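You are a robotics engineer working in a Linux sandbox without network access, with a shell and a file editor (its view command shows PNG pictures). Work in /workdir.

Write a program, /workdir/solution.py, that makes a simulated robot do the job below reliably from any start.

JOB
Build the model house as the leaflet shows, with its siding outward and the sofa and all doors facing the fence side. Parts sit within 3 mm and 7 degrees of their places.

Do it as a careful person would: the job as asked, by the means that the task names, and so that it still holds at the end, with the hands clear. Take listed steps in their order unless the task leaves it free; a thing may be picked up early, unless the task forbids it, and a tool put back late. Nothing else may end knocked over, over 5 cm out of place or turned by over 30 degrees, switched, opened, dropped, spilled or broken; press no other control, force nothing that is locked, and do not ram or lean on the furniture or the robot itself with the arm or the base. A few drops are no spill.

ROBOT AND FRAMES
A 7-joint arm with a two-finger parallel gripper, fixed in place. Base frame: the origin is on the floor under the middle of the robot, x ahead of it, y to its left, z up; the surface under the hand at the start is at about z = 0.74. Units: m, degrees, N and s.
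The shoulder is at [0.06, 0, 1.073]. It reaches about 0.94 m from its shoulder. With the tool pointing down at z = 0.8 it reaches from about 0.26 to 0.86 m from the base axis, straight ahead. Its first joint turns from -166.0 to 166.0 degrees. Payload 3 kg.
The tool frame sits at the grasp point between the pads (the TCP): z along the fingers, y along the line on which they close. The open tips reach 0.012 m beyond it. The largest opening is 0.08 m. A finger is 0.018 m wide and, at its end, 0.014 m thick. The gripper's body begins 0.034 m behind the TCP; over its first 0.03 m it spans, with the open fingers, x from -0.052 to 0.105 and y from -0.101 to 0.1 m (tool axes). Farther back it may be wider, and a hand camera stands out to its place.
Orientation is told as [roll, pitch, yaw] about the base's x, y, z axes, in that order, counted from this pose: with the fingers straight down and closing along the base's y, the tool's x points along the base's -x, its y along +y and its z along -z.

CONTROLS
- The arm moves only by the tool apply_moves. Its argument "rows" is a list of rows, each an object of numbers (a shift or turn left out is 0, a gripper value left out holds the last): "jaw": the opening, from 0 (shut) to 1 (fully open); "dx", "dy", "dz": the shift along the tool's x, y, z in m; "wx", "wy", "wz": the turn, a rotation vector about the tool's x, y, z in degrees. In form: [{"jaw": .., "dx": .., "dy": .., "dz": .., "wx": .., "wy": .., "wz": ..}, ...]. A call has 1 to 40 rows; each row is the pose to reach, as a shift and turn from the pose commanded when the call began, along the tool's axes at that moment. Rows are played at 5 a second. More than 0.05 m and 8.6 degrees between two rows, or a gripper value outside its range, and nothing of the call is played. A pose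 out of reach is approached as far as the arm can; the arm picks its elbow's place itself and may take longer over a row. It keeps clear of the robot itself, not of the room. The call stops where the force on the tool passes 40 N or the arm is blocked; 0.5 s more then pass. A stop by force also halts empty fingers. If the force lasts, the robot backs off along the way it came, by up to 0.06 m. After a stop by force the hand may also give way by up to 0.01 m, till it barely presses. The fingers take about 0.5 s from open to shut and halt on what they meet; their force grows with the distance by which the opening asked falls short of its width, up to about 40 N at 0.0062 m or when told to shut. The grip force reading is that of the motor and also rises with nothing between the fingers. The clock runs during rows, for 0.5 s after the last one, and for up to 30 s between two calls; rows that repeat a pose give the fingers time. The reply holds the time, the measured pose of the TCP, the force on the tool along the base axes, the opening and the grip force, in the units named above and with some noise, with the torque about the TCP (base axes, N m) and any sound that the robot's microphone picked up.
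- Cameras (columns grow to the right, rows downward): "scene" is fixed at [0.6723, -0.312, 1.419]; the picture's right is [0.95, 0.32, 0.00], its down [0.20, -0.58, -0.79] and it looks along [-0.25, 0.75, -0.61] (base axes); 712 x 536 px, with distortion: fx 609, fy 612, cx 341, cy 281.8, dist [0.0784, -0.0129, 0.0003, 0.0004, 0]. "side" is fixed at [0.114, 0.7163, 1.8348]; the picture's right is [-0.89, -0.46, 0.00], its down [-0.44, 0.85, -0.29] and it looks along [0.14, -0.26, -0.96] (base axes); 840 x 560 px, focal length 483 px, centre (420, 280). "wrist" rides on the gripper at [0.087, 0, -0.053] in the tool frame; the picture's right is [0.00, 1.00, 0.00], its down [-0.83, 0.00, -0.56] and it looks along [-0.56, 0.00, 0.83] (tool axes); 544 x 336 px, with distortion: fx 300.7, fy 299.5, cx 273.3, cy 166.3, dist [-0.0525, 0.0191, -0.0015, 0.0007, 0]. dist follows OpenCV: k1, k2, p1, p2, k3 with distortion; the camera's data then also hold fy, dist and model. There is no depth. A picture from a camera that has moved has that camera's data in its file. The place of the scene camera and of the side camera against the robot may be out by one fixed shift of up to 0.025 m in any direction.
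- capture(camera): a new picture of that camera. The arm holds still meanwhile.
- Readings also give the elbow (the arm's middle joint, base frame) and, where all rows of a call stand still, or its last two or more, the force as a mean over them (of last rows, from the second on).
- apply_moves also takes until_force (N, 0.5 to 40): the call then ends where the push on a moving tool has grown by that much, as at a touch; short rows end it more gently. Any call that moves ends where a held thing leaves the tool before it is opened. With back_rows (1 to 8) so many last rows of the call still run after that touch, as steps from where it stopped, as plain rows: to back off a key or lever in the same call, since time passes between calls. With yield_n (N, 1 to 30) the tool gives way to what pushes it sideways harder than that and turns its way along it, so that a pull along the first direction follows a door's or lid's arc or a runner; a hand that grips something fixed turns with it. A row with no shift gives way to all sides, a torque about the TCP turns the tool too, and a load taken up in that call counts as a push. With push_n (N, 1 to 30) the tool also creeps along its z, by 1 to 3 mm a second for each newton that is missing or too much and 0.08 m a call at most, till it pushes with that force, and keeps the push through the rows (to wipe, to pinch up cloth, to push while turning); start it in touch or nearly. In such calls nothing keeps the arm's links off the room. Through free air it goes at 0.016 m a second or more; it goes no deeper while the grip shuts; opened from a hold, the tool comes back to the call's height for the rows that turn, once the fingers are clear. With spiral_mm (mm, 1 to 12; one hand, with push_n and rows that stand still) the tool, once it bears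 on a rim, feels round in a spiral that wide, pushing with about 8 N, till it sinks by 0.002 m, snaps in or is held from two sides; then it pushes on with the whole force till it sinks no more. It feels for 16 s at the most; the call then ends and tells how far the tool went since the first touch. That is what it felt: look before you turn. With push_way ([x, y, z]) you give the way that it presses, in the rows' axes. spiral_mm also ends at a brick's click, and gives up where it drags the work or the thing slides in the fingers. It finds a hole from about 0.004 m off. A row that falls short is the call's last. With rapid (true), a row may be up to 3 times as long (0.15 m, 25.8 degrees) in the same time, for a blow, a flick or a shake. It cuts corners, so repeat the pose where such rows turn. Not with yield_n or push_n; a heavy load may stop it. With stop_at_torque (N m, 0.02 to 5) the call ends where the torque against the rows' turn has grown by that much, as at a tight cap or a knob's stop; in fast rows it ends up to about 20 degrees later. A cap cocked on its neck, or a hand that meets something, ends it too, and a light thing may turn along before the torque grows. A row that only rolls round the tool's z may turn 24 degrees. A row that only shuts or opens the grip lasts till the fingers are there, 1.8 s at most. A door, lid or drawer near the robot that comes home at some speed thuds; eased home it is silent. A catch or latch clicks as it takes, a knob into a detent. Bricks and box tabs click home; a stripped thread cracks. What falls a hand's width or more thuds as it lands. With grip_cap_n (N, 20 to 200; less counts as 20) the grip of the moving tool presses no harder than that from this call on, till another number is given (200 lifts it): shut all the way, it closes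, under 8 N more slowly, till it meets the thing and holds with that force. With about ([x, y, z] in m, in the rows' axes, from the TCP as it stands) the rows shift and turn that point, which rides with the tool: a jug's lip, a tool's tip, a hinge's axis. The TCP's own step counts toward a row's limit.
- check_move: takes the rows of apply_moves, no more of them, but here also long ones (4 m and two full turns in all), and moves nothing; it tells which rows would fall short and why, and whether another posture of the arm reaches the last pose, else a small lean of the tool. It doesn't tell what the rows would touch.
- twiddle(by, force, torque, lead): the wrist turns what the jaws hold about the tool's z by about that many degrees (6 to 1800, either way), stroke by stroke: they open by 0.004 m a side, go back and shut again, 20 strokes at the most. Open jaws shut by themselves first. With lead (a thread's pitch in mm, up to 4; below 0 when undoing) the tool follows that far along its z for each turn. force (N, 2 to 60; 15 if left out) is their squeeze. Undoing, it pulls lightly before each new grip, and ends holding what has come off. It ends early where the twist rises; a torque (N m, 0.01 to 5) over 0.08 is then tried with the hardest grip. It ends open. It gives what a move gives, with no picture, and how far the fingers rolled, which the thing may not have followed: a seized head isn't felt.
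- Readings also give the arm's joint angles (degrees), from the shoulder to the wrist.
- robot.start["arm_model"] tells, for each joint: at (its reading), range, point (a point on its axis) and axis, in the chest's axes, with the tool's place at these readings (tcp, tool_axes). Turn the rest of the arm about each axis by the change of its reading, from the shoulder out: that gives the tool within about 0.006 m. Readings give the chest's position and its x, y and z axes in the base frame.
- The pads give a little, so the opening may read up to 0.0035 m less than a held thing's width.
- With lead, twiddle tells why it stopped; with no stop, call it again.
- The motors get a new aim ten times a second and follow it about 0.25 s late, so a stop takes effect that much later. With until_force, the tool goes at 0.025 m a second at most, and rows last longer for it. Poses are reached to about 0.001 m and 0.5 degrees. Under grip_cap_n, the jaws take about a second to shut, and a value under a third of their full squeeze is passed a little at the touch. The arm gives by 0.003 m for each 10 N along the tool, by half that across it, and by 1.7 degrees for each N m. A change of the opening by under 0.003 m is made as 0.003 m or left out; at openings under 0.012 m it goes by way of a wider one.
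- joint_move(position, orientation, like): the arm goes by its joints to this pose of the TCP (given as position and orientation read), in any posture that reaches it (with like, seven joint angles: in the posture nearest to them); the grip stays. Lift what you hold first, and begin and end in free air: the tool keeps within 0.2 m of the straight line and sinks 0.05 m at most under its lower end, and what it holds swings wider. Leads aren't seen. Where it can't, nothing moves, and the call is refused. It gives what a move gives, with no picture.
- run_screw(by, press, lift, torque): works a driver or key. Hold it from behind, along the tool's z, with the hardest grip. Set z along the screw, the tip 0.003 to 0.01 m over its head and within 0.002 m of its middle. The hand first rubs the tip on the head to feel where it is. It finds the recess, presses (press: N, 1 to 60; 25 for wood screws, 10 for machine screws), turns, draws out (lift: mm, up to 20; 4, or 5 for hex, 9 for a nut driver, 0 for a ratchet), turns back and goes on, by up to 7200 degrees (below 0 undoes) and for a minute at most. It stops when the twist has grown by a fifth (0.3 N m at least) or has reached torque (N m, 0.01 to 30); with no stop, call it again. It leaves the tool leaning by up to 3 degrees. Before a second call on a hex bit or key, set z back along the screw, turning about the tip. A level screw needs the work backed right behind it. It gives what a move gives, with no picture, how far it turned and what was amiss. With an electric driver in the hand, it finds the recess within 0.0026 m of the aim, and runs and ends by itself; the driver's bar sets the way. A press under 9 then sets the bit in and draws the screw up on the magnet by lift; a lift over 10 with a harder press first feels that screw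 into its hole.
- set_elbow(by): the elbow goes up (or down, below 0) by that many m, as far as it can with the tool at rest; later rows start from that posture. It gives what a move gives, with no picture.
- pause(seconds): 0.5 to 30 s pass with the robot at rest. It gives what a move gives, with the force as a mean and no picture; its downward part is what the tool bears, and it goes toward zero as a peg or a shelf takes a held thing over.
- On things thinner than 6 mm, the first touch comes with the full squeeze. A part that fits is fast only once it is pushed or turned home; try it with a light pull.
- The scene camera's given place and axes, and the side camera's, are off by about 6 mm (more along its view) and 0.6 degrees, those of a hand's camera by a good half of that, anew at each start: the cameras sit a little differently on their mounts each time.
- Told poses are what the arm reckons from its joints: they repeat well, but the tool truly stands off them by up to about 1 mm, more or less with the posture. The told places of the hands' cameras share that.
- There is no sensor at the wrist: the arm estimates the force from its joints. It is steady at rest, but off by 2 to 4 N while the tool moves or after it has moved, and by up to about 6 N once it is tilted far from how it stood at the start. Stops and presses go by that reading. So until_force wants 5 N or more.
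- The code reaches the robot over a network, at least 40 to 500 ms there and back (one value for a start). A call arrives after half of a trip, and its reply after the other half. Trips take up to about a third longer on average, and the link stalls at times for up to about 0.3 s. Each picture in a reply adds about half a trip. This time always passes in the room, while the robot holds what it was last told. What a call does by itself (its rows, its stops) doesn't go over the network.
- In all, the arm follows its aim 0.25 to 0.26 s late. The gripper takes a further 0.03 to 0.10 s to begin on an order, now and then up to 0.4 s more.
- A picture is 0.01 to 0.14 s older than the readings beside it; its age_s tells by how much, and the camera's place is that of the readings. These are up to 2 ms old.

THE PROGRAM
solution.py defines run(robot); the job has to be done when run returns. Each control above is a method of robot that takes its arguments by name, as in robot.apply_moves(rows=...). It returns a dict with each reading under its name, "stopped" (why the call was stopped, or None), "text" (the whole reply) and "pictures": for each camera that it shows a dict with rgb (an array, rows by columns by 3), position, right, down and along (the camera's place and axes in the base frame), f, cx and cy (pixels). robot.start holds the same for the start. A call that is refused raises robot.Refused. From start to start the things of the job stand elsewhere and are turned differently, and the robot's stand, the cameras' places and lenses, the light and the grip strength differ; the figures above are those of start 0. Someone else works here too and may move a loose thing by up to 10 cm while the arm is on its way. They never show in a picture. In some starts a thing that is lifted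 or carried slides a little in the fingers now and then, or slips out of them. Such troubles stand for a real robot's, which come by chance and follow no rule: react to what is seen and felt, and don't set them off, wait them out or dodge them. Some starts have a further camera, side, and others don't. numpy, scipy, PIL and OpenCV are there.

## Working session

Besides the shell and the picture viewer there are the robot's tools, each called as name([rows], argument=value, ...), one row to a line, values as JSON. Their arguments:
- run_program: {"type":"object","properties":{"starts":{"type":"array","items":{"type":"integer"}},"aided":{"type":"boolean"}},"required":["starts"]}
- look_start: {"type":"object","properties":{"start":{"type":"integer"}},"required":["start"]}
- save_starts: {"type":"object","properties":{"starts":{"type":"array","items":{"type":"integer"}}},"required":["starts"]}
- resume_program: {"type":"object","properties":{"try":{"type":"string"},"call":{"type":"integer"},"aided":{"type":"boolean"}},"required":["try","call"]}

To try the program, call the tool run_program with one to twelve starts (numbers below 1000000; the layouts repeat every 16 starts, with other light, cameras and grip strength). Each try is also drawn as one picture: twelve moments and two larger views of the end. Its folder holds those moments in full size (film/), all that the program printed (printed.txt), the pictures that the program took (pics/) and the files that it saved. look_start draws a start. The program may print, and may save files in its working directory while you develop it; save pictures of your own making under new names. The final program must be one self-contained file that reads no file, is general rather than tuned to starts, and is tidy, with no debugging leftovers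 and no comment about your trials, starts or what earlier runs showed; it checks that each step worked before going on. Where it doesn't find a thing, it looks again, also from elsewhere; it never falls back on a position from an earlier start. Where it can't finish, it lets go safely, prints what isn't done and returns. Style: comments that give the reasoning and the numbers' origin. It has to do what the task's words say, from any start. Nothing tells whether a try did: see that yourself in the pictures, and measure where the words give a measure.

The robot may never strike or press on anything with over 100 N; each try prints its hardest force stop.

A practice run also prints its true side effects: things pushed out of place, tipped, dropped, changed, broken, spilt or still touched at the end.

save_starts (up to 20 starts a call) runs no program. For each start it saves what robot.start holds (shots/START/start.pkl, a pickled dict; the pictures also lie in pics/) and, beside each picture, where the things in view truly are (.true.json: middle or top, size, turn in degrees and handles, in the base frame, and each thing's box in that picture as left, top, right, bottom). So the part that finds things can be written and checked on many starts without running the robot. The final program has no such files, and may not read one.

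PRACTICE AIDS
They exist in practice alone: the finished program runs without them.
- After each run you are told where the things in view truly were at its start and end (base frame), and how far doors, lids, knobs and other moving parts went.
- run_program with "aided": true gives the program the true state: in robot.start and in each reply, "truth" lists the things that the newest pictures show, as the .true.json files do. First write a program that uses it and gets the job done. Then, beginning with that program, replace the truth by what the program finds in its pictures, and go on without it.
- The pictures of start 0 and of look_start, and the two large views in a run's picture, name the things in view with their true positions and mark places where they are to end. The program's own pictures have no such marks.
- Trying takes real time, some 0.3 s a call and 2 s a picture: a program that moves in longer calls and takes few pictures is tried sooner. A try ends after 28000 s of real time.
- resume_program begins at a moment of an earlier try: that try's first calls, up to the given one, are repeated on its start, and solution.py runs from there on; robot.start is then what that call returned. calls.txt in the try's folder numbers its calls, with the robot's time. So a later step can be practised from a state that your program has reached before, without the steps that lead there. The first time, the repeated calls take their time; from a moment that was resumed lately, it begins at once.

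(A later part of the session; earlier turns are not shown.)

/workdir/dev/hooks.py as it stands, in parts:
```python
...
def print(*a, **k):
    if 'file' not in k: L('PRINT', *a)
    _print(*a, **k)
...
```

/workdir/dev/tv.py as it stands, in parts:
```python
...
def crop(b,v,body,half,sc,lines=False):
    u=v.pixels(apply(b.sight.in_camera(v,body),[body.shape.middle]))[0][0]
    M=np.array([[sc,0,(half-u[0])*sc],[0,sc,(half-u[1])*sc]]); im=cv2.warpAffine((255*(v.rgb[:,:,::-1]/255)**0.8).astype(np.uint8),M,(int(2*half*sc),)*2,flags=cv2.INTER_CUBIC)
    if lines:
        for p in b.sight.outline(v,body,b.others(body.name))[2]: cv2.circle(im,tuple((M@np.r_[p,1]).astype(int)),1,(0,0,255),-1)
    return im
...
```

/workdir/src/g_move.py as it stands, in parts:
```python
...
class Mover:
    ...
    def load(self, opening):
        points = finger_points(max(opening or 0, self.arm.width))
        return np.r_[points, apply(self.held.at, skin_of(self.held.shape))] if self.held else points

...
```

View /workdir/runs/034_start238/film.png

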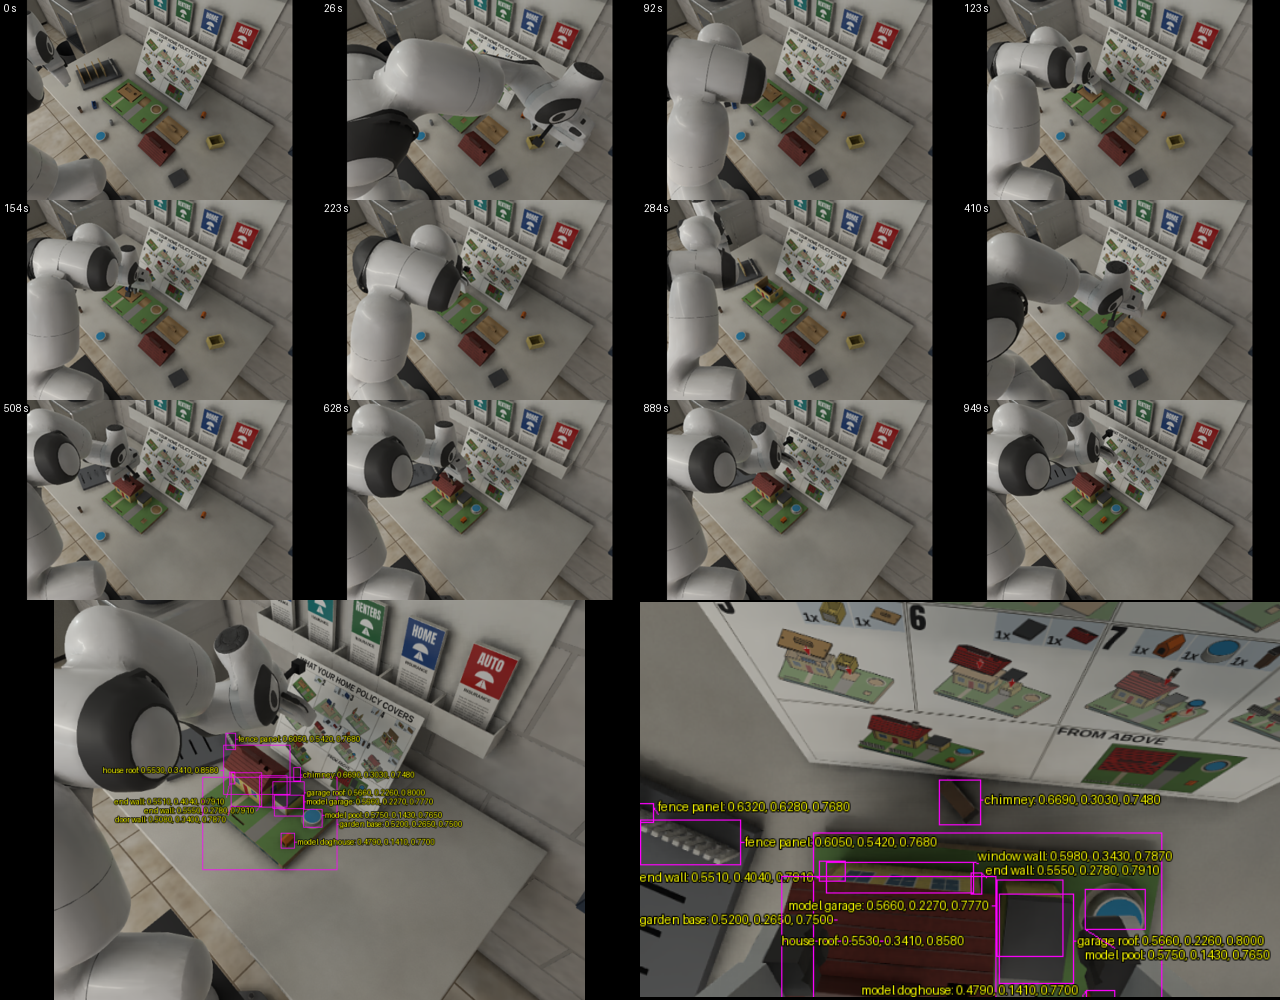

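```bash
cd /workdir; ls runs/034_start238 runs/034_start238/pics | head -60; ls runs/034_start238/pics | wc -l; tail -90 runs/034_start238/calls.txt | cut -c1-220
```

```text
runs/034_start238:
calls.txt
film
film.png
pics
printed.txt
solution.py

runs/034_start238/pics:
000_scene.json
000_scene.png
000_side.json
000_side.png
000_wrist.json
000_wrist.png
002_wrist.json
002_wrist.png
005_wrist.json
005_wrist.png
008_wrist.json
008_wrist.png
010_wrist.json
010_wrist.png
012_wrist.json
012_wrist.png
015_wrist.json
015_wrist.png
017_wrist.json
017_wrist.png
021_wrist.json
021_wrist.png
023_wrist.json
023_wrist.png
026_wrist.json
026_wrist.png
030_wrist.json
030_wrist.png
034_wrist.json
034_wrist.png
037_wrist.json
037_wrist.png
040_wrist.json
040_wrist.png
043_wrist.json
043_wrist.png
047_wrist.json
047_wrist.png
056_wrist.json
056_wrist.png
060_wrist.json
060_wrist.png
063_wrist.json
063_wrist.png
066_wrist.json
066_wrist.png
069_wrist.json
069_wrist.png
072_wrist.json
072_wrist.png
074_wrist.json
264
313 636.6 s capture
314 640.0 s apply_moves
315 640.0 s capture
316 645.4 s apply_moves
317 645.4 s capture
318 648.6 s apply_moves
319 648.7 s capture
320 652.0 s apply_moves
321 652.1 s capture
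322 655.3 s apply_moves
323 655.4 s capture
324 669.1 s apply_moves
325 669.2 s capture
326 687.8 s apply_moves
327 690.6 s apply_moves
328 690.6 s capture
329 693.8 s apply_moves
330 693.9 s capture
331 697.1 s apply_moves
332 697.1 s capture
333 701.0 s apply_moves
334 701.0 s capture
335 712.7 s apply_moves
336 712.8 s capture
337 729.6 s apply_moves
338 732.5 s apply_moves
339 732.6 s capture
340 735.8 s apply_moves
341 735.8 s capture
342 739.0 s apply_moves
343 739.1 s capture
344 742.9 s apply_moves
345 743.0 s capture
346 754.1 s apply_moves
347 754.2 s capture
348 761.6 s apply_moves
349 764.1 s apply_moves
350 764.2 s capture
351 767.4 s apply_moves
352 767.5 s capture
353 770.7 s apply_moves
354 770.8 s capture
355 773.8 s apply_moves
356 773.8 s capture
357 789.9 s apply_moves
358 792.6 s apply_moves
359 792.7 s capture
360 793.9 s set_elbow
361 797.1 s apply_moves
362 797.2 s capture
363 800.4 s apply_moves
364 800.4 s capture
365 804.2 s apply_moves
366 804.3 s capture
367 815.7 s apply_moves
368 815.8 s capture
369 827.8 s apply_moves
370 830.5 s apply_moves
371 830.6 s capture
372 833.8 s apply_moves
373 833.9 s capture
374 837.1 s apply_moves
375 837.1 s capture
376 840.9 s apply_moves
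377 841.0 s capture
378 852.1 s apply_moves
379 852.1 s capture
380 864.0 s apply_moves
381 866.8 s apply_moves
382 866.8 s capture
383 870.0 s apply_moves
384 870.1 s capture
385 873.3 s apply_moves
386 873.4 s capture
387 877.2 s apply_moves
388 877.2 s capture
389 889.3 s apply_moves
390 889.3 s capture
391 910.3 s apply_moves
392 913.2 s apply_moves
393 913.2 s capture
394 916.5 s apply_moves
395 916.5 s capture
396 919.7 s apply_moves
397 919.8 s capture
398 923.6 s apply_moves
399 923.6 s capture
400 938.0 s apply_moves
401 938.0 s capture
402 948.6 s apply_moves
```

```bash
cd /workdir && sed -n 285,316p runs/034_start238/calls.txt; ls runs/034_start238/pics | grep png | tail -60 | head -30; cat src/i_build.py
```

```text
285 592.1 s apply_moves
286 592.1 s capture
287 593.4 s set_elbow
288 596.8 s apply_moves
289 596.9 s capture
290 601.8 s apply_moves
291 601.9 s capture
292 605.3 s apply_moves
293 605.3 s capture
294 606.3 s apply_moves
295 609.1 s apply_moves
296 610.7 s apply_moves
297 611.8 s apply_moves
298 613.2 s apply_moves
299 617.0 s apply_moves
300 617.0 s capture
301 618.9 s apply_moves
302 620.5 s apply_moves
303 623.2 s apply_moves
304 623.3 s capture
305 625.6 s apply_moves
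306 627.0 s apply_moves
307 628.4 s apply_moves
308 631.4 s apply_moves
309 631.5 s capture
310 633.8 s apply_moves
311 634.8 s apply_moves
312 636.5 s apply_moves
313 636.6 s capture
314 640.0 s apply_moves
315 640.0 s capture
316 645.4 s apply_moves
273_wrist.png
280_wrist.png
282_wrist.png
285_wrist.png
287_wrist.png
295_wrist.png
301_wrist.png
304_wrist.png
306_wrist.png
309_wrist.png
316_wrist.png
320_wrist.png
326_wrist.png
330_wrist.png
332_wrist.png
334_wrist.png
341_wrist.png
345_wrist.png
351_wrist.png
355_wrist.png
357_wrist.png
359_wrist.png
361_wrist.png
363_wrist.png
365_wrist.png
368_wrist.png
371_wrist.png
373_wrist.png
375_wrist.png
377_wrist.png
# ---------------------------------------------------------------- building

SOFT_GRIP, FULL_GRIP = 20, 200
EASY = 5          # the cost of a carry that no detour could better by much
FAIR_PINCH = 13   # and of a pinch that is likelier to work than a push


class Builder(Pusher):
    """Takes the parts to their places."""

    def __init__(self, robot):
        super().__init__(robot)
        self.done = []
        self.leg = None          # the carry that is under way
        self.target = None       # and the Place where it was to end

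    def build(self):
        for step in STEPS:
            # A mishap may have knocked other parts, and after the garage the house is closed.
            if self.insist(step) > 1 or step.name in ("garage", STEPS[-1].name):
                self.mend()

    def insist(self, step):
        """Does a step; tells how many tries that took."""
        for tries in range(1, 9):
            try:
                self.recover(step)
                if tries == 4:   # a knocked part may lie in the way
                    self.mend()
                self.do(step)
                self.done.append(step)
                return tries
            except Trouble as trouble:
                print(f"{step.name}: {trouble}")
        raise Trouble(f"the {step.name} couldn't be built in")

    def mend(self):
        """Looks at the work from all sides, and does those steps again whose parts don't sit."""
        views = self.look_round(self.things["base"].at[:3, 3] + 0.03 * Z, 0.33, 58)
        self.see_stand(views, "base")
        for step in [step for step in STEPS if step in self.done]:
            name = self.used[step.name]
            if self.open_to(views, name) and not self.seen_at(views, name, step.place):
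                self.done.remove(step)
                self.lose(name)
                self.insist(step)

    def recover(self, step):
        """Gets back to empty fingers and a known pose for every part."""
        if self.held and self.arm.gripping:
            self.put_aside()
        if self.held:
            self.write_off()
        for name in list(self.lost):
            self.find_again(name, step.place)

    def do(self, step):
        names = [b.name for b in self.things.values() if b.shape is step.shape and b.name not in self.used.values()]
        for _ in range(9):
            parts = [self.things[name] for name in ([self.used[step.name]] if step.name in self.used else names)]
            if self.sits(parts[0], step.place):
                return self.put(parts[0].moved(self.goal(step.place)), self.used[step.place.carrier])
            routes = [route for route in (self.route(part, step.place) for part in parts) if route]
            if routes:
                _, leg, place = min(routes, key=lambda route: route[0])
                self.used[step.name] = leg.start.name
                self.carry(leg, place)
            else:
                self.make_room(min(parts, key=lambda part: np.linalg.norm(part.at[:3, 3] - SHOULDER)), step.place)
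        raise Trouble("it doesn't get nearer to its place")

    def carry(self, leg, place):
        self.take(leg, place)
        self.set_down(place)

    def make_room(self, part, home):
        """For a part that the hand can't get at: sets a neighbour aside if that will help, or else pushes it."""
        def distance(body):
            return np.linalg.norm(apply(body.at, body.shape.middle) - apply(part.at, part.shape.middle))

        def freedom_without(bodies):
            return Stand(part, Room([b for b in self.others(part.name) if b not in bodies], self.table)).freedom()

        loose = [b for b in self.others(part.name) if b.shape in KINDS.values() and b.name not in self.used.values()]
        near = sorted([b for b in loose if distance(b) < 0.2], key=distance)
        if freedom_without(near) > freedom_without([]):
            for other in sorted(near, key=lambda body: -freedom_without([body])):
                start, room = self.stand_of(other), self.room(other.name)
                legs = [(start.carry_to(Stand(other.moved(self.goal(place)), room), start_first=True), place)
                        for place in self.parks(other) if not place.carrier and place.rest[2, 2] > 0.999]
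                if any(leg for leg, _ in legs):
                    return self.carry(*min([pair for pair in legs if pair[0]], key=lambda pair: pair[0].cost))
        stand = self.stand_of(part, pinches_of)
        pinch = stand.carry_to(stand, start_first=True)
        push = None if self.carriers[part.name] or pinch and pinch.cost < FAIR_PINCH else self.plan_push(part)
        if push:
            self.push_clear(part, *push)
        elif pinch:
            self.take(pinch)
            self.lay_down()
        else:
            self.lose(part.name)
            raise Trouble("there is no way to take it to its place")
        return self.find_again(part.name, home)

    def lay_down(self):
        """Leaves what is in the fingers on a free spot, any way up."""
        spot = apply(self.top.at, next(self.free_spots(self.room())) * MM)
        tool = with_stance(spot, (np.clip(stance(self.arm.aim)[0], -100, 190), 0, 0))
        middle = apply(tool @ self.held.at, self.held.shape.middle)
        self.travel(raised(pose(spot - middle) @ tool, self.held.shape.radius + 2 * CLEAR))
        self.lower()

    def lower(self):
        """Goes straight down till the part touches, or the fingertips nearly do, and lets go."""
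        arm = self.arm
        arm.go([raised(arm.aim, self.table + 15 * MM - arm.aim[2, 3])], row=4.5 * MM, until_force=TOUCH)
        self.write_off()
        self.let_go(min(arm.width + 0.02, FULL_OPENING))

    def write_off(self):
        self.lost[self.held.name], self.held = self.held.moved(self.arm.at @ self.held.at, False), None

    def free_spots(self, room):
        """The three roomiest spots of the table within easy reach, well apart (mm, in its frame)."""
        spots = np.array([(x, y, 0) for x in range(-500, 501, 25) for y in range(-270, 151, 25)], float)
        points = apply(self.top.at, spots * MM)
        reach = np.linalg.norm((points - SHOULDER)[:, :2], axis=1)
        # A round part may roll, so the table's edge counts like an obstacle.
        inside = np.minimum((TABLE_TOP.high - np.abs(spots * MM))[:, :2].min(1), 0.15)
        merit = np.array([room.gap(point[None], most) for point, most in zip(points, inside)])
        merit -= 0.25 * np.abs(reach - 0.5)
        for _ in range(3):
            best = spots[merit.argmax()]
            merit[np.linalg.norm(spots - best, axis=1) < 120] = -np.inf
            yield best

    def parks(self, part):
        """Places where a part can be set down, to be taken another way."""
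        def roomy(place):
            return all(room.gap(apply(self.spot(place) @ at, skin_of(part.shape)), CLEAR) > CLEAR / 2
                       for at in (place.rest, place.settled))

        room, long = self.room(part.name, -1), (part.shape.high - part.shape.low)[0]
        out = [slot for slot, longest in self.slots if part.shape not in LOOSE.values() and long <= longest
               and all(apart(self.goal(slot), body.at)[0] > 0.02 for body in self.things.values())]
        for spot, rest in itertools.product(self.free_spots(room), rests_of(part.shape)):
            upright = rest[0][2, 2] > 0.999
            yaws = range(0, max(part.shape.period, 1) if upright else 360, 45)
            out += filter(roomy, (Place(None, (*spot, yaw), 0, rest=rest) for yaw in yaws))
        return out

    def route(self, part, home):
        """The cheapest way home as (cost, first Leg, the Place where that ends), or None."""
        room, stands = self.room(part.name), {}

        def stand(at):
            if at.tobytes() not in stands:
                stands[at.tobytes()] = Stand(part.moved(at), room)
            return stands[at.tobytes()]

        start, end = self.stand_of(part), stand(self.goal(home))
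        leg = start.carry_to(end)
        if leg and leg.cost < EASY:
            return leg.cost, leg, home
        parks = self.parks(part)
        stops = [(stand(self.goal(place)), stand(self.spot(place) @ place.settled)) for place in parks]
        way = cheapest_way([(start, start), (end, end), *stops], np.array([0, 0] + [place.cost for place in parks]))
        return way and (*way[:2], [None, home, *parks][way[2]])

    def hold_at(self, place):
        """The Hold with which the part in the fingers can be left at a Place, or None."""
        return Stand(self.held.moved(self.goal(place), False), self.room()).hold(self.leg.index, False)

    def put_aside(self):
        """Sets the part down again; on the bare table, if it didn't go into the rack."""
        holds = [(self.hold_at(place), place) for place in self.parks(self.held)
                 if self.target and (not place.carrier or place.carrier != self.target.carrier)]
        holds = [(hold.cost + place.cost, place) for hold, place in holds if hold]
        return self.set_down(min(holds, key=lambda pair: pair[0])[1]) if holds else self.lay_down()

    def take(self, leg, target=None):
        self.leg, self.target, name, grasp = leg, target, leg.start.name, leg.grasp
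        grip = leg.take.like @ grasp.tool
        views = self.side_view(name, leg.start.at @ grip)
        self.travel(raised(backed(leg.start.at @ grip), STANDOFF - BACK), leg.take.opening)
        found = self.see_part(views + [self.arm.look()], name)
        if found.merit > LIKELY:
            self.follow(found.body)
        elif name != self.just_found:
            self.lose(name)
            raise Trouble("it isn't where it was")
        self.just_found, tool = None, self.things[name].at @ grip
        self.arm.go([raised(backed(tool), 0.75 * STANDOFF - BACK)])
        if self.arm.go([backed(tool), tool], row=0.005, until_force=PUSH):
            self.arm.learn()
        elif apart(self.arm.at, tool)[0] < 2 * MM:   # the fingertips have come down beside a flat part
            self.arm.go([raised(self.arm.at, 1 * MM)])
        else:
            self.give_up(name, tool, "the fingers met something")
        # Closing centres the part between the pads and squares it; along the pads it stays put.
        off = step_of(inv(self.arm.at) @ tool) * [1, 0, 1, 0, 1, 0]
        # Pads that wedge a part against what it stands on press hard, so the full squeeze comes in the air.
        self.arm.grip(0, grip_cap_n=SOFT_GRIP)
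        if not grasp.square.width - 4.5 * MM < self.arm.width < grasp.width + 1.5 * MM:
            self.give_up(name, tool, "the jaws didn't close on it")
        self.held = Body(name, self.things.pop(name).shape, from_step(off) @ inv(grasp.square.tool), held=True)
        self.arm.gripping = True
        if self.carriers[name] == "rack":
            self.pull_rack()
        start = self.arm.aim
        self.arm.play([raised(start, h * MM) for h in (1, 3, 6)])
        self.arm.play([raised(start, h * MM) for h in (10, 18, 30, 45)], 0,
                      grip_cap_n=FULL_GRIP if grasp.area > 40 else SOFT_GRIP)

    def let_go(self, opening):
        self.arm.grip(opening)
        out = backed(self.arm.aim)
        self.arm.play([between(self.arm.aim, out, share) for share in (0.12, 0.32, 0.6, 1)]
                      + [raised(out, share * (STANDOFF - BACK)) for share in (0.6, 1)])

    def give_up(self, name, tool, reason):
        self.failed.append(tool)
        self.lose(name)
        self.let_go(self.leg.take.opening)
        raise Trouble(reason)

    def set_down(self, place):
        """Takes the part in the fingers to a Place, feels it in and lets go."""
        def tool_for(offset):
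            return self.spot(place) @ offset @ place.rest @ hold.like @ inv(self.held.at)

        def miss():
            return (self.arm.at @ self.held.at @ inv(hold.like) - self.goal(place))[:3, 3]

        def height():
            return miss()[2]

        def look(blocked):
            view = self.arm.look()
            self.see_held(view, blocked)
            if place.carrier:
                self.see_carrier([view], self.used[place.carrier])

        self.target, hold, inside = place, None, place.entry - 1.5 * MM
        for tries in range(6):
            if not hold or np.linalg.norm(miss()[:2]) > 0.025 or height() > place.lead_in[0][2, 3] + 0.045:
                hold = self.hold_at(place)
                if not hold:
                    raise Trouble("the hand has no room at its place")
                self.travel(raised(tool_for(place.lead_in[0]), 0.02))
                look(blocked=False)
                continue
            # A part that got as far as the rim only has to come up a little for the next try.
            at_rim = height() <= place.entry + 5 * MM
            way = [shift(z=place.entry + 8 * MM), place.lead_in[-1]] if at_rim else place.lead_in
            self.arm.go([tool_for(way[0])], row=0.008)
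            if self.arm.go([tool_for(p) for p in way[1:]], row=3 * MM, until_force=TOUCH):
                self.arm.learn()
                self.arm.go([tool_for(shift(z=-2.5 * MM))], row=1.2 * MM, until_force=TOUCH)
            if height() > place.seat:
                look(blocked=True)
            if max(place.seat, inside) < height() < place.entry + 3 * MM and np.linalg.norm(miss()[:2]) < 1.2 * MM:
                self.arm.feel_down(PUSH, 3 * MM)
                look(blocked=True)
            if place.seat < height() < inside:
                self.arm.go([raised(self.arm.aim, -height() - 2.5 * MM)], row=1.2 * MM, until_force=PUSH)
            # One that is in but twice goes no deeper may sit lower in the fingers; the last look tells.
            if height() < place.seat or (tries > 1 and height() < inside):
                return self.leave(place, hold)
        raise Trouble("it doesn't go in")

    def leave(self, place, hold):
        name, carrier = self.held.name, self.used.get(place.carrier)
        self.put(self.held.moved(self.goal(place) @ hold.like, False), carrier)
        self.held = None
        self.let_go(hold.opening)
        views = [self.arm.look()] + self.side_view(name, self.arm.aim)
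        if carrier:
            self.see_carrier(views, carrier)
        if not (np.allclose(place.rest, place.settled) and self.seen_at(views, name, place)):
            self.lose(name)
            if carrier:
                raise Trouble("it doesn't seem to sit right")
            self.find_again(name, place)   # on the table it may well have fallen over, or was meant to

    def finish(self):
        """Leaves nothing in the fingers and the hand well clear."""
        arm = self.arm
        with contextlib.suppress(Trouble):
            if self.held and arm.gripping:
                self.put_aside()
        with contextlib.suppress(Trouble):
            if self.held and arm.gripping:
                self.lower()
        with contextlib.suppress(Trouble):
            arm.go([raised(arm.aim, max(0, self.table + 0.25 - arm.aim[2, 3]))])


def run(robot):
    builder = Builder(robot)
    try:
        builder.survey()
        builder.build()
    except (Trouble, robot.Refused) as trouble:
        print(f"Stopped: {trouble}.")
    finally:
        builder.finish()
    missing = [step.name for step in STEPS if step not in builder.done]
    print("Not done: " + ", ".join(missing) if missing else "The house is built.")
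```

```bash
cd /workdir && python - <<'E'
from PIL import Image
import glob
fs=sorted(glob.glob('runs/034_start238/pics/*_wrist.png'))
import json
for f in fs[-66:-44]:
    j=json.load(open(f[:-3]+'json')); print(f, j.get('position'), j.get('t'))
E
grep -c capture runs/034_start238/calls.txt; ls runs/034_start238/pics/*_wrist.png | wc -l; ls runs/034_start238/film
```

```text
runs/034_start238/pics/243_wrist.png [0.3617, -0.258, 0.8699] None
runs/034_start238/pics/251_wrist.png [0.5678, 0.1388, 0.9005] None
runs/034_start238/pics/257_wrist.png [0.568, 0.1392, 0.9218] None
runs/034_start238/pics/259_wrist.png [0.4325, 0.222, 0.9687] None
runs/034_start238/pics/263_wrist.png [0.5875, -0.0055, 0.9784] None
runs/034_start238/pics/266_wrist.png [0.4248, -0.0879, 0.907] None
runs/034_start238/pics/273_wrist.png [0.5552, 0.2622, 0.9865] None
runs/034_start238/pics/280_wrist.png [0.5543, 0.2626, 0.9991] None
runs/034_start238/pics/282_wrist.png [0.3887, 0.3361, 1.068] None
runs/034_start238/pics/285_wrist.png [0.4079, 0.2375, 0.8868] None
runs/034_start238/pics/287_wrist.png [0.2212, 0.172, 0.8888] None
runs/034_start238/pics/295_wrist.png [0.5349, 0.2056, 0.88] None
runs/034_start238/pics/301_wrist.png [0.5361, 0.2057, 0.9059] None
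runs/034_start238/pics/304_wrist.png [0.6778, 0.2056, 0.9211] None
runs/034_start238/pics/306_wrist.png [0.7643, -0.1768, 0.9057] None
runs/034_start238/pics/309_wrist.png [0.6415, -0.0902, 0.8726] None
runs/034_start238/pics/316_wrist.png [0.3859, 0.1371, 0.8649] None
runs/034_start238/pics/320_wrist.png [0.385, 0.137, 0.8327] None
runs/034_start238/pics/326_wrist.png [0.3854, 0.1368, 0.8869] None
runs/034_start238/pics/330_wrist.png [0.4806, 0.0208, 0.9213] None
runs/034_start238/pics/332_wrist.png [0.1659, 0.4661, 0.9136] None
runs/034_start238/pics/334_wrist.png [0.2666, 0.3562, 0.9011] None
129
130
00_0s.png
01_26s.png
02_92s.png
03_123s.png
04_154s.png
05_223s.png
06_284s.png
07_410s.png
08_508s.png
09_628s.png
10_889s.png
11_949s.png
```

```bash
cd /workdir && python - <<'E'
from PIL import Image, ImageDraw
import glob
fs=sorted(glob.glob('runs/034_start238/pics/*_wrist.png'))
fs=[f for f in fs if 332<=int(f.split('/')[-1][:3])<=359]
print(fs)
W,H=544,336
sheet=Image.new('RGB',(W*3,H*3))
for i,f in enumerate(fs[:9]):
    im=Image.open(f).convert('RGB'); ImageDraw.Draw(im).text((5,5),f.split('/')[-1],fill='yellow')
    sheet.paste(im,((i%3)*W,(i//3)*H))
sheet.save('/tmp/a.png')
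E
```

```text
['runs/034_start238/pics/332_wrist.png', 'runs/034_start238/pics/334_wrist.png', 'runs/034_start238/pics/341_wrist.png', 'runs/034_start238/pics/345_wrist.png', 'runs/034_start238/pics/351_wrist.png', 'runs/034_start238/pics/355_wrist.png', 'runs/034_start238/pics/357_wrist.png', 'runs/034_start238/pics/359_wrist.png']
```

View /tmp/a.png

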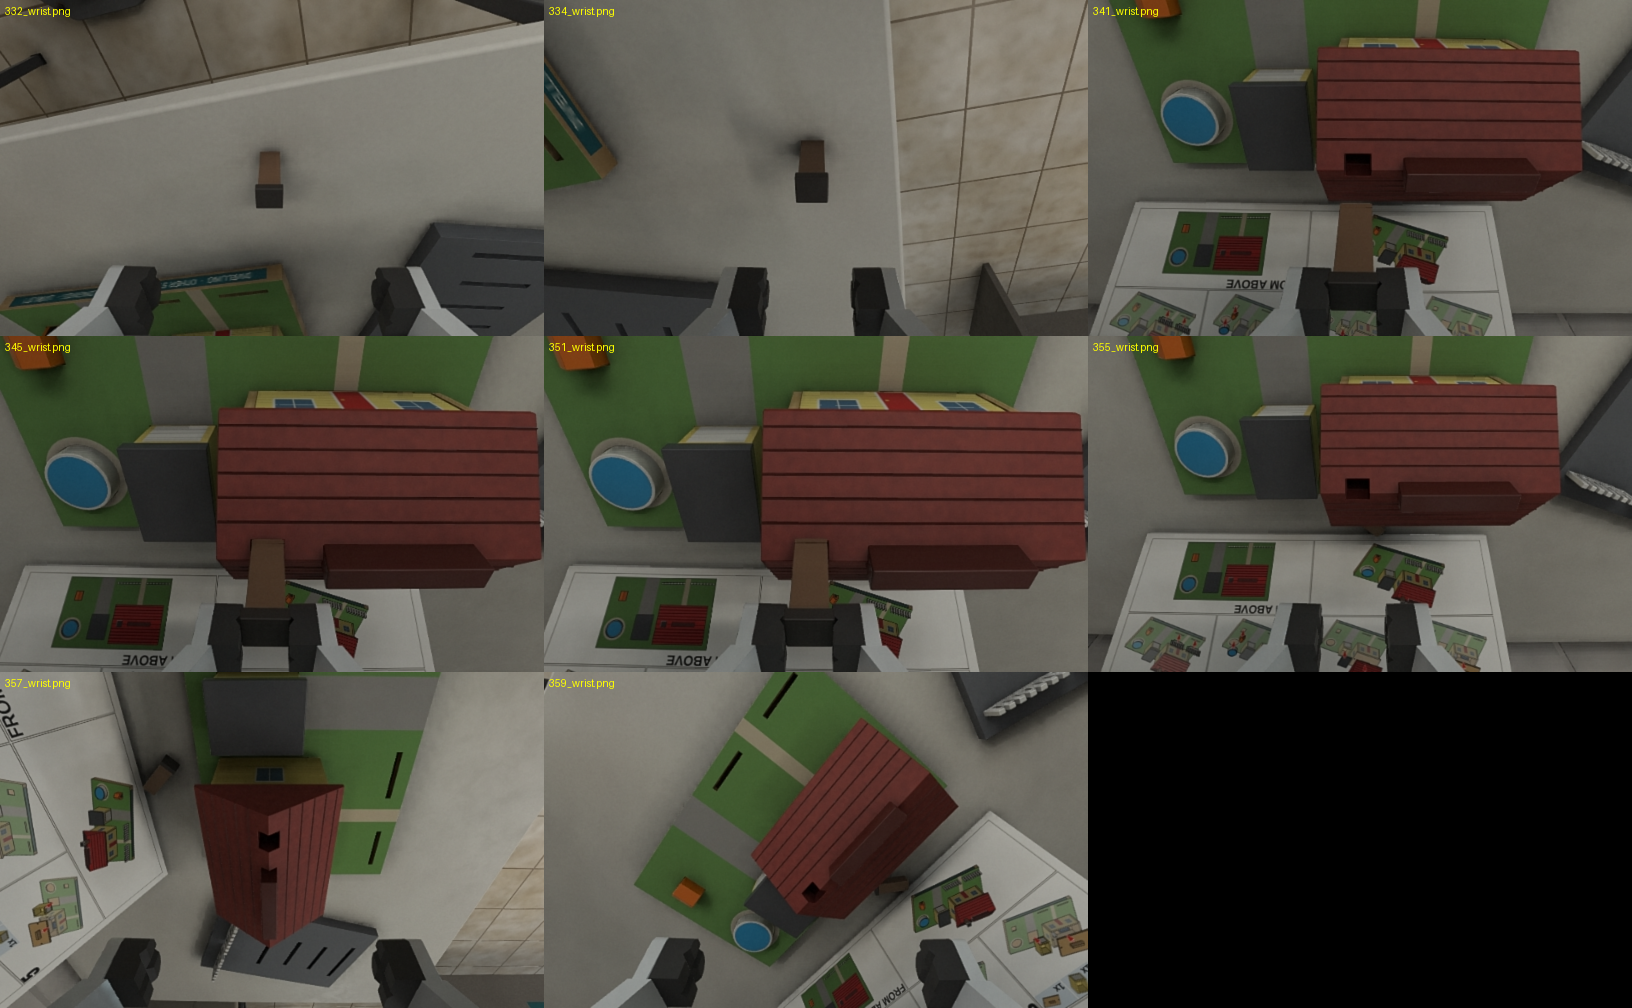

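```bash
cd /workdir && cp solution.py bak/final_034.py && cat runs/034_start238/pics/345_wrist.json; echo; cat runs/034_start238/pics/351_wrist.json; echo; cat runs/034_start238/pics/341_wrist.json; echo; python - <<'E'
from PIL import Image
ims=[Image.open(f'/workdir/runs/034_start238/pics/{n}_wrist.png').convert('RGB').crop((200,130,340,330)).resize((560,800),Image.LANCZOS) for n in (341,345,351)]
s=Image.new('RGB',(1680,800))
for i,im in enumerate(ims): s.paste(im,(i*560,0))
s.save('/tmp/a.png')
E
cat src/h_track.py; grep -n -i "chimney" src/*.py
```

```text
{"position": [0.4679, 0.2856, 0.9697], "right": [-0.0292, 0.9996, 0.0023], "down": [0.8365, 0.023, 0.5475], "along": [0.5472, 0.0179, -0.8368], "f": 300.7, "cx": 273.3, "cy": 166.3, "fy": 299.5, "dist": [-0.0525, 0.0191, -0.0015, 0.0007, 0], "model": "radial", "age_s": 0.047}
{"position": [0.4676, 0.2854, 0.9696], "right": [-0.0291, 0.9996, 0.0022], "down": [0.8365, 0.0231, 0.5475], "along": [0.5472, 0.0178, -0.8368], "f": 300.7, "cx": 273.3, "cy": 166.3, "fy": 299.5, "dist": [-0.0525, 0.0191, -0.0015, 0.0007, 0], "model": "radial", "age_s": 0.035}
{"position": [0.4692, 0.2851, 1.0078], "right": [-0.028, 0.9996, 0.0022], "down": [0.8294, 0.0221, 0.5582], "along": [0.558, 0.0174, -0.8297], "f": 300.7, "cx": 273.3, "cy": 166.3, "fy": 299.5, "dist": [-0.0525, 0.0191, -0.0015, 0.0007, 0], "model": "radial", "age_s": 0.048}
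# ---------------------------------------------------------------- keeping track

# Leeways for a fit, in mm along and degrees about the axes of the base frame or, in hand, of the tool.
LEVEL = (3, 3, 0.5, 0.1, 0.1, 1)
PLAY = (0.5, 0.5, 0.1, 0.1, 0.1, 0.4)
IN_RACK = (2, 2, 0.3, 0.7, 0.7, 1)
IN_HAND = (0.7, 0.15, 0.3, 0.3, 0.8, 0.3)
SLIPPED = (0.4, 0.15, 0.6, 0.3, 1, 0.3)
SEATED = (1, 1, 1.5, 1, 1, 2)
MOVED = 0.13   # the job says by up to 10 cm


def levelled(part):
    """A part's pose, turned about its middle onto the side that is nearest to the bottom."""
    axes, middle = part.at[:3, :3].T, pose(apply(part.at, part.shape.middle))
    up = max([*axes, *-axes], key=lambda axis: axis[2])
    return middle @ turn(np.cross(up, Z), np.degrees(np.arccos(min(up[2], 1)))) @ inv(middle) @ part.at


class Tracker(Surveyor):
    """Measures the things again as the work goes on, and finds those that have strayed."""

    def __init__(self, robot):
        super().__init__(robot)
        self.used = {"base": "base", "rack": "rack"}   # the thing that each step has chosen, by name
        self.just_found = None   # a thing that was seen from all sides a moment ago
        self.failed = []         # the tool's poses where a grasp didn't work

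    def spot(self, place):
        """The level frame of a Place."""
        return (self.things[self.used[place.carrier]] if place.carrier else self.top).at @ place.at

    def goal(self, place):
        return self.spot(place) @ place.rest

    def sits(self, part, place):
        """Within the job's 3 mm and 7 degrees, and with no corner left up on a rim (5 mm at least)."""
        goal, shape = self.goal(place), part.shape
        off = misplacement(shape, part.at, goal)
        moves = (apply(off, [shape.middle, *shape.hull]) - [shape.middle, *shape.hull]) @ goal[:3, :3].T
        return np.linalg.norm(moves[0]) < 3 * MM and apart(off, np.eye(4))[1] < 7 and np.abs(moves[:, 2]).max() < 3 * MM

    def stand_under(self, name):
        return self.stand_under(self.carriers[name]) if self.carriers[name] else name

    def stand_of(self, part, choice=grasps_of):
        return Stand(part, self.room(part.name), self.carriers[part.name] == "rack", choice, self.failed)

    def lose(self, name):
        self.lost[name] = self.things.pop(name)

    def look_round(self, point, distance, dip):
        views = [self.look_at(point, distance, dip, bearing(point) + aside + np.array([0, 25, -25]))
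                 for aside in (-80, 0, 80, 160)]
        # Where there is no room to look from any side, a look from where the hand is has to do.
        return [view for view in views if view] or [self.arm.look()]

    def see_stand(self, views, name):
        """Measures the base or the rack anew. Where it has been moved, the hand goes to look for it."""
        def on_it(body):
            return not body.held and self.stand_under(body.name) == name

        old, others = self.standing(self.things[name]), self.others(name)
        found = self.sight.judge(views, self.sight.fit(views, old, others, LEVEL)[0], others)
        if found.edges < 0.75:   # a nudge of 5 mm is already more than a fit can follow
            near = turned_about_middle(old.shape, old.at, Z, (-4, 0, 4))
            nudged = self.sight.locate(views, old, others, near, 0.02, LEVEL, keep=1)[0]
            found = nudged if nudged.merit > SURE and nudged.edges > found.edges + 0.15 else found
        if found.merit > LIKELY or found.edges > 0.6 or not self.sight.shows(views, old, others):
            return self.follow(found.body)
        # Close over the house, the little of the base that shows lies in shadow; the parts on it tell more.
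        riders = (self.sight.judge(views, b, self.others(b.name)) for b in others if on_it(b))
        if name == self.just_found or any(rider.edges > 0.6 for rider in riders):
            return None
        views = self.look_round(apply(old.at, old.shape.middle), 0.42, 72)
        others = [b for b in others if not on_it(b)]
        starts = turned_about_middle(old.shape, old.at, Z, range(-60, 61, 3))
        self.follow(self.standing(self.sight.locate(views, old, others, starts, MOVED)[0].body))
        body, _ = self.sight.fit(views, self.things[name], self.others(name), LEVEL)
        if self.sight.judge(views, body, self.others(name)).merit < LIKELY:
            self.follow(old)
            raise Trouble(f"the {name} wasn't found")
        self.just_found = name
        return self.follow(body)

    def see_carrier(self, views, name):
        """Measures what stands on the table under the named thing, then that thing itself."""
        self.see_stand(views, self.stand_under(name))
        if self.carriers[name]:
            self.follow(self.sight.fit(views, self.things[name], self.others(name), PLAY, (3, 2))[0])

    def see_part(self, views, name):
        """A Finding of a part about where it was."""
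        part = self.things[name]
        if self.carriers[name]:
            return self.sight.locate(views, part, self.others(name), [part.at], 5 * MM, IN_RACK)[0]
        near = turned_about_middle(part.shape, part.at, Z, (-8, -4, 0, 4, 8) if part.shape.period else [0])
        return self.sight.locate(views, part, self.others(name), near, 8 * MM)[0]

    def see_held(self, view, blocked):
        """Measures how the part sits in the fingers.

        The picture tells little along the line of sight, but a part's weight or a push
        can only slide it up or down the pads, and turn it. That is rare, so it has to be
        plain in the picture; a little less so once the part has been blocked on its way.
        """
        held, others = self.held, self.others(self.held.name)
        up = unit(self.arm.at[2, :3] * [1, 0, 1])
        _, points, pixels, normals = self.sight.outline(view, held, others)

        def slid_by(height):
            starts = [pose(height * up) @ turn(Y, angle) @ held.at for angle in range(-12, 13, 3)]
            return self.sight.locate([view], held, others, starts, 4 * MM, SLIPPED, (up, 0.1 * np.cross(Y, up)), 1)[0]

        def plain(found):
            if held.shape in WALLS.values():   # seen edge on it hardly seems to move, but its edges are sharp
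                return found.support > 1.3 * stayed.support + 10
            move = self.sight.in_camera(view, found.body) @ inv(self.sight.in_camera(view, held))
            # Close up, rounded edges are 2 or 3 pixels off their model anyway.
            moved = np.abs(dot(view.pixels(apply(move, points))[0] - pixels, normals)) > 4
            return moved.sum() > 0.15 * len(moved) and found.support > (1.3 if blocked else 2) * stayed.support + 10

        stayed = self.sight.judge([view], self.sight.fit([view], held, others, IN_HAND, (4, 2))[0], others)
        slid = filter(plain, map(slid_by, (-7 * MM, 0, 7 * MM)))
        self.held = max([stayed, *slid], key=lambda found: found.support).body

    def side_view(self, name, tool):
        """A picture across the hand camera's view at a grasp, where thin parts stand edge on."""
        part = self.things[name]
        middle, distance = apply(part.at, part.shape.middle), 0.17 + part.shape.radius

        def hidden(heading):
            eye = (aimed(middle, heading, 52, distance) @ TOLD_MOUNT)[:3, 3]
            return cast(eye, middle[None], self.others(name))[0][0] < 0.95

        view = self.look_at(middle, distance, 52, sorted(yaw_of(tool) + np.array([90, -90, 50, -50]), key=hidden))
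        return [view] if view else []

    def open_to(self, views, name):
        """Whether a built part can be judged. One under a floor or a roof is hidden, and also held down."""
        part, others = self.things[name], self.others(name)
        top = apply(part.at, [part.shape.high * Z])
        return cast(top[0] + Z, top, others)[0][0] == 1 and self.sight.shows(views, part, others)

    def seen_at(self, views, name, place):
        """Whether the pictures show a part in its place, rather than turned round or up on the rim."""
        part = self.things[name]
        starts = [*turned_about_middle(part.shape, part.at, Z, (180, 0)), raised(part.at, place.entry)]
        for axis, long in zip(part.at[:3, :2].T, (part.shape.high - part.shape.low)[1::-1]):
            tilt = min(10, np.degrees(place.entry / long))
            starts += turned_about_middle(part.shape, raised(part.at, place.entry / 2), axis, (-tilt, tilt))
        backward, *found = [self.sight.locate(views, part, self.others(name), [start], 5 * MM, SEATED, keep=1)[0]
                            for start in starts]
        # It was felt to go in, and its front was seen before, which settles a near tie.
        best = max(found + [backward] * (part.shape.period == 360),
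                   key=lambda f: f.merit + LEAD / 2 * self.sits(f.body, place))
        return best.merit > 0.9 * LIKELY and self.sits(best.body, place)

    def find_again(self, name, home):
        """Looks for a lost part: round where it was last, then all over the table."""
        old = self.lost[name]

        def trace(views, centre, span, hints):
            ground = Ground([*self.others(), self.top], centre, span, self.table)
            hints = [*hints, *(self.goal(place) for place in [home] + [slot for slot, _ in self.slots])]
            return self.sight.trace(views, old, self.others(), ground, hints, max(home.entry, TAB_DEEP * MM))

        for aside in (None, 0, 30):
            if aside is None:
                centre, span = np.r_[apply(old.at, old.shape.middle)[:2], self.table + 0.03], 0.2
                views = self.look_round(centre, 0.33, 68)
            else:
                centre, span = self.top.at[:3, 3], 0.7
                self.scan(aside)
                views, self.views = self.views + self.look_round(self.things["base"].at[:3, 3], 0.36, 68), []
            for stand in ("base", "rack"):
                self.see_stand(views, stand)
            found = trace(views, centre, span, [old.at])
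            middle = apply(found.body.at, old.shape.middle)
            views = self.look_round(middle, 0.17 + old.shape.radius, 58) if found.merit > 0.5 * LIKELY else []
            found = trace(views, middle, old.shape.radius + 0.03, [found.body.at]) if views else found
            if views and found.merit > LIKELY:
                del self.lost[name]
                self.just_found = name
                if any(self.sits(found.body, slot) for slot, _ in self.slots):
                    return self.put(found.body, "rack")
                return self.put(found.body if self.sits(found.body, home) else self.settled(found.body))
        raise Trouble(f"the {name} wasn't found")

    def floors_under(self, points, name):
        """The height of whatever is at these spots, but for the named thing."""
        eye, ends = points.mean(0) + 100 * Z, points * [1, 1, 0]   # so far up that its sight lines are upright
        return eye[2] * (1 - cast(eye, ends, [*self.others(name), self.top])[0])

    def settled(self, part):
        """A part that seems to lie level on something is taken to do so exactly: nothing here is under 4 mm thick."""
        level = levelled(part)
        corners = apply(level, part.shape.hull)
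        gap = min(corners[:, 2].min() - self.floors_under(corners, part.name), key=abs)
        return part.moved(raised(level, -gap)) if abs(gap) < 3.5 * MM and apart(level, part.at)[1] < 3 else part
src/b_kit.py:168:CHIMNEY_X = 52.0
src/b_kit.py:182:        rim = [(CHIMNEY_X + i * half, side * j * half, slope(j * half))
src/b_kit.py:189:def make_chimney():
src/b_kit.py:283:    "chimney": kind(make_chimney(), ("brick", "dark"), 90,
src/b_kit.py:335:    Step("chimney", "chimney", "house roof", (CHIMNEY_X, 0, 26, 0), 18),
```

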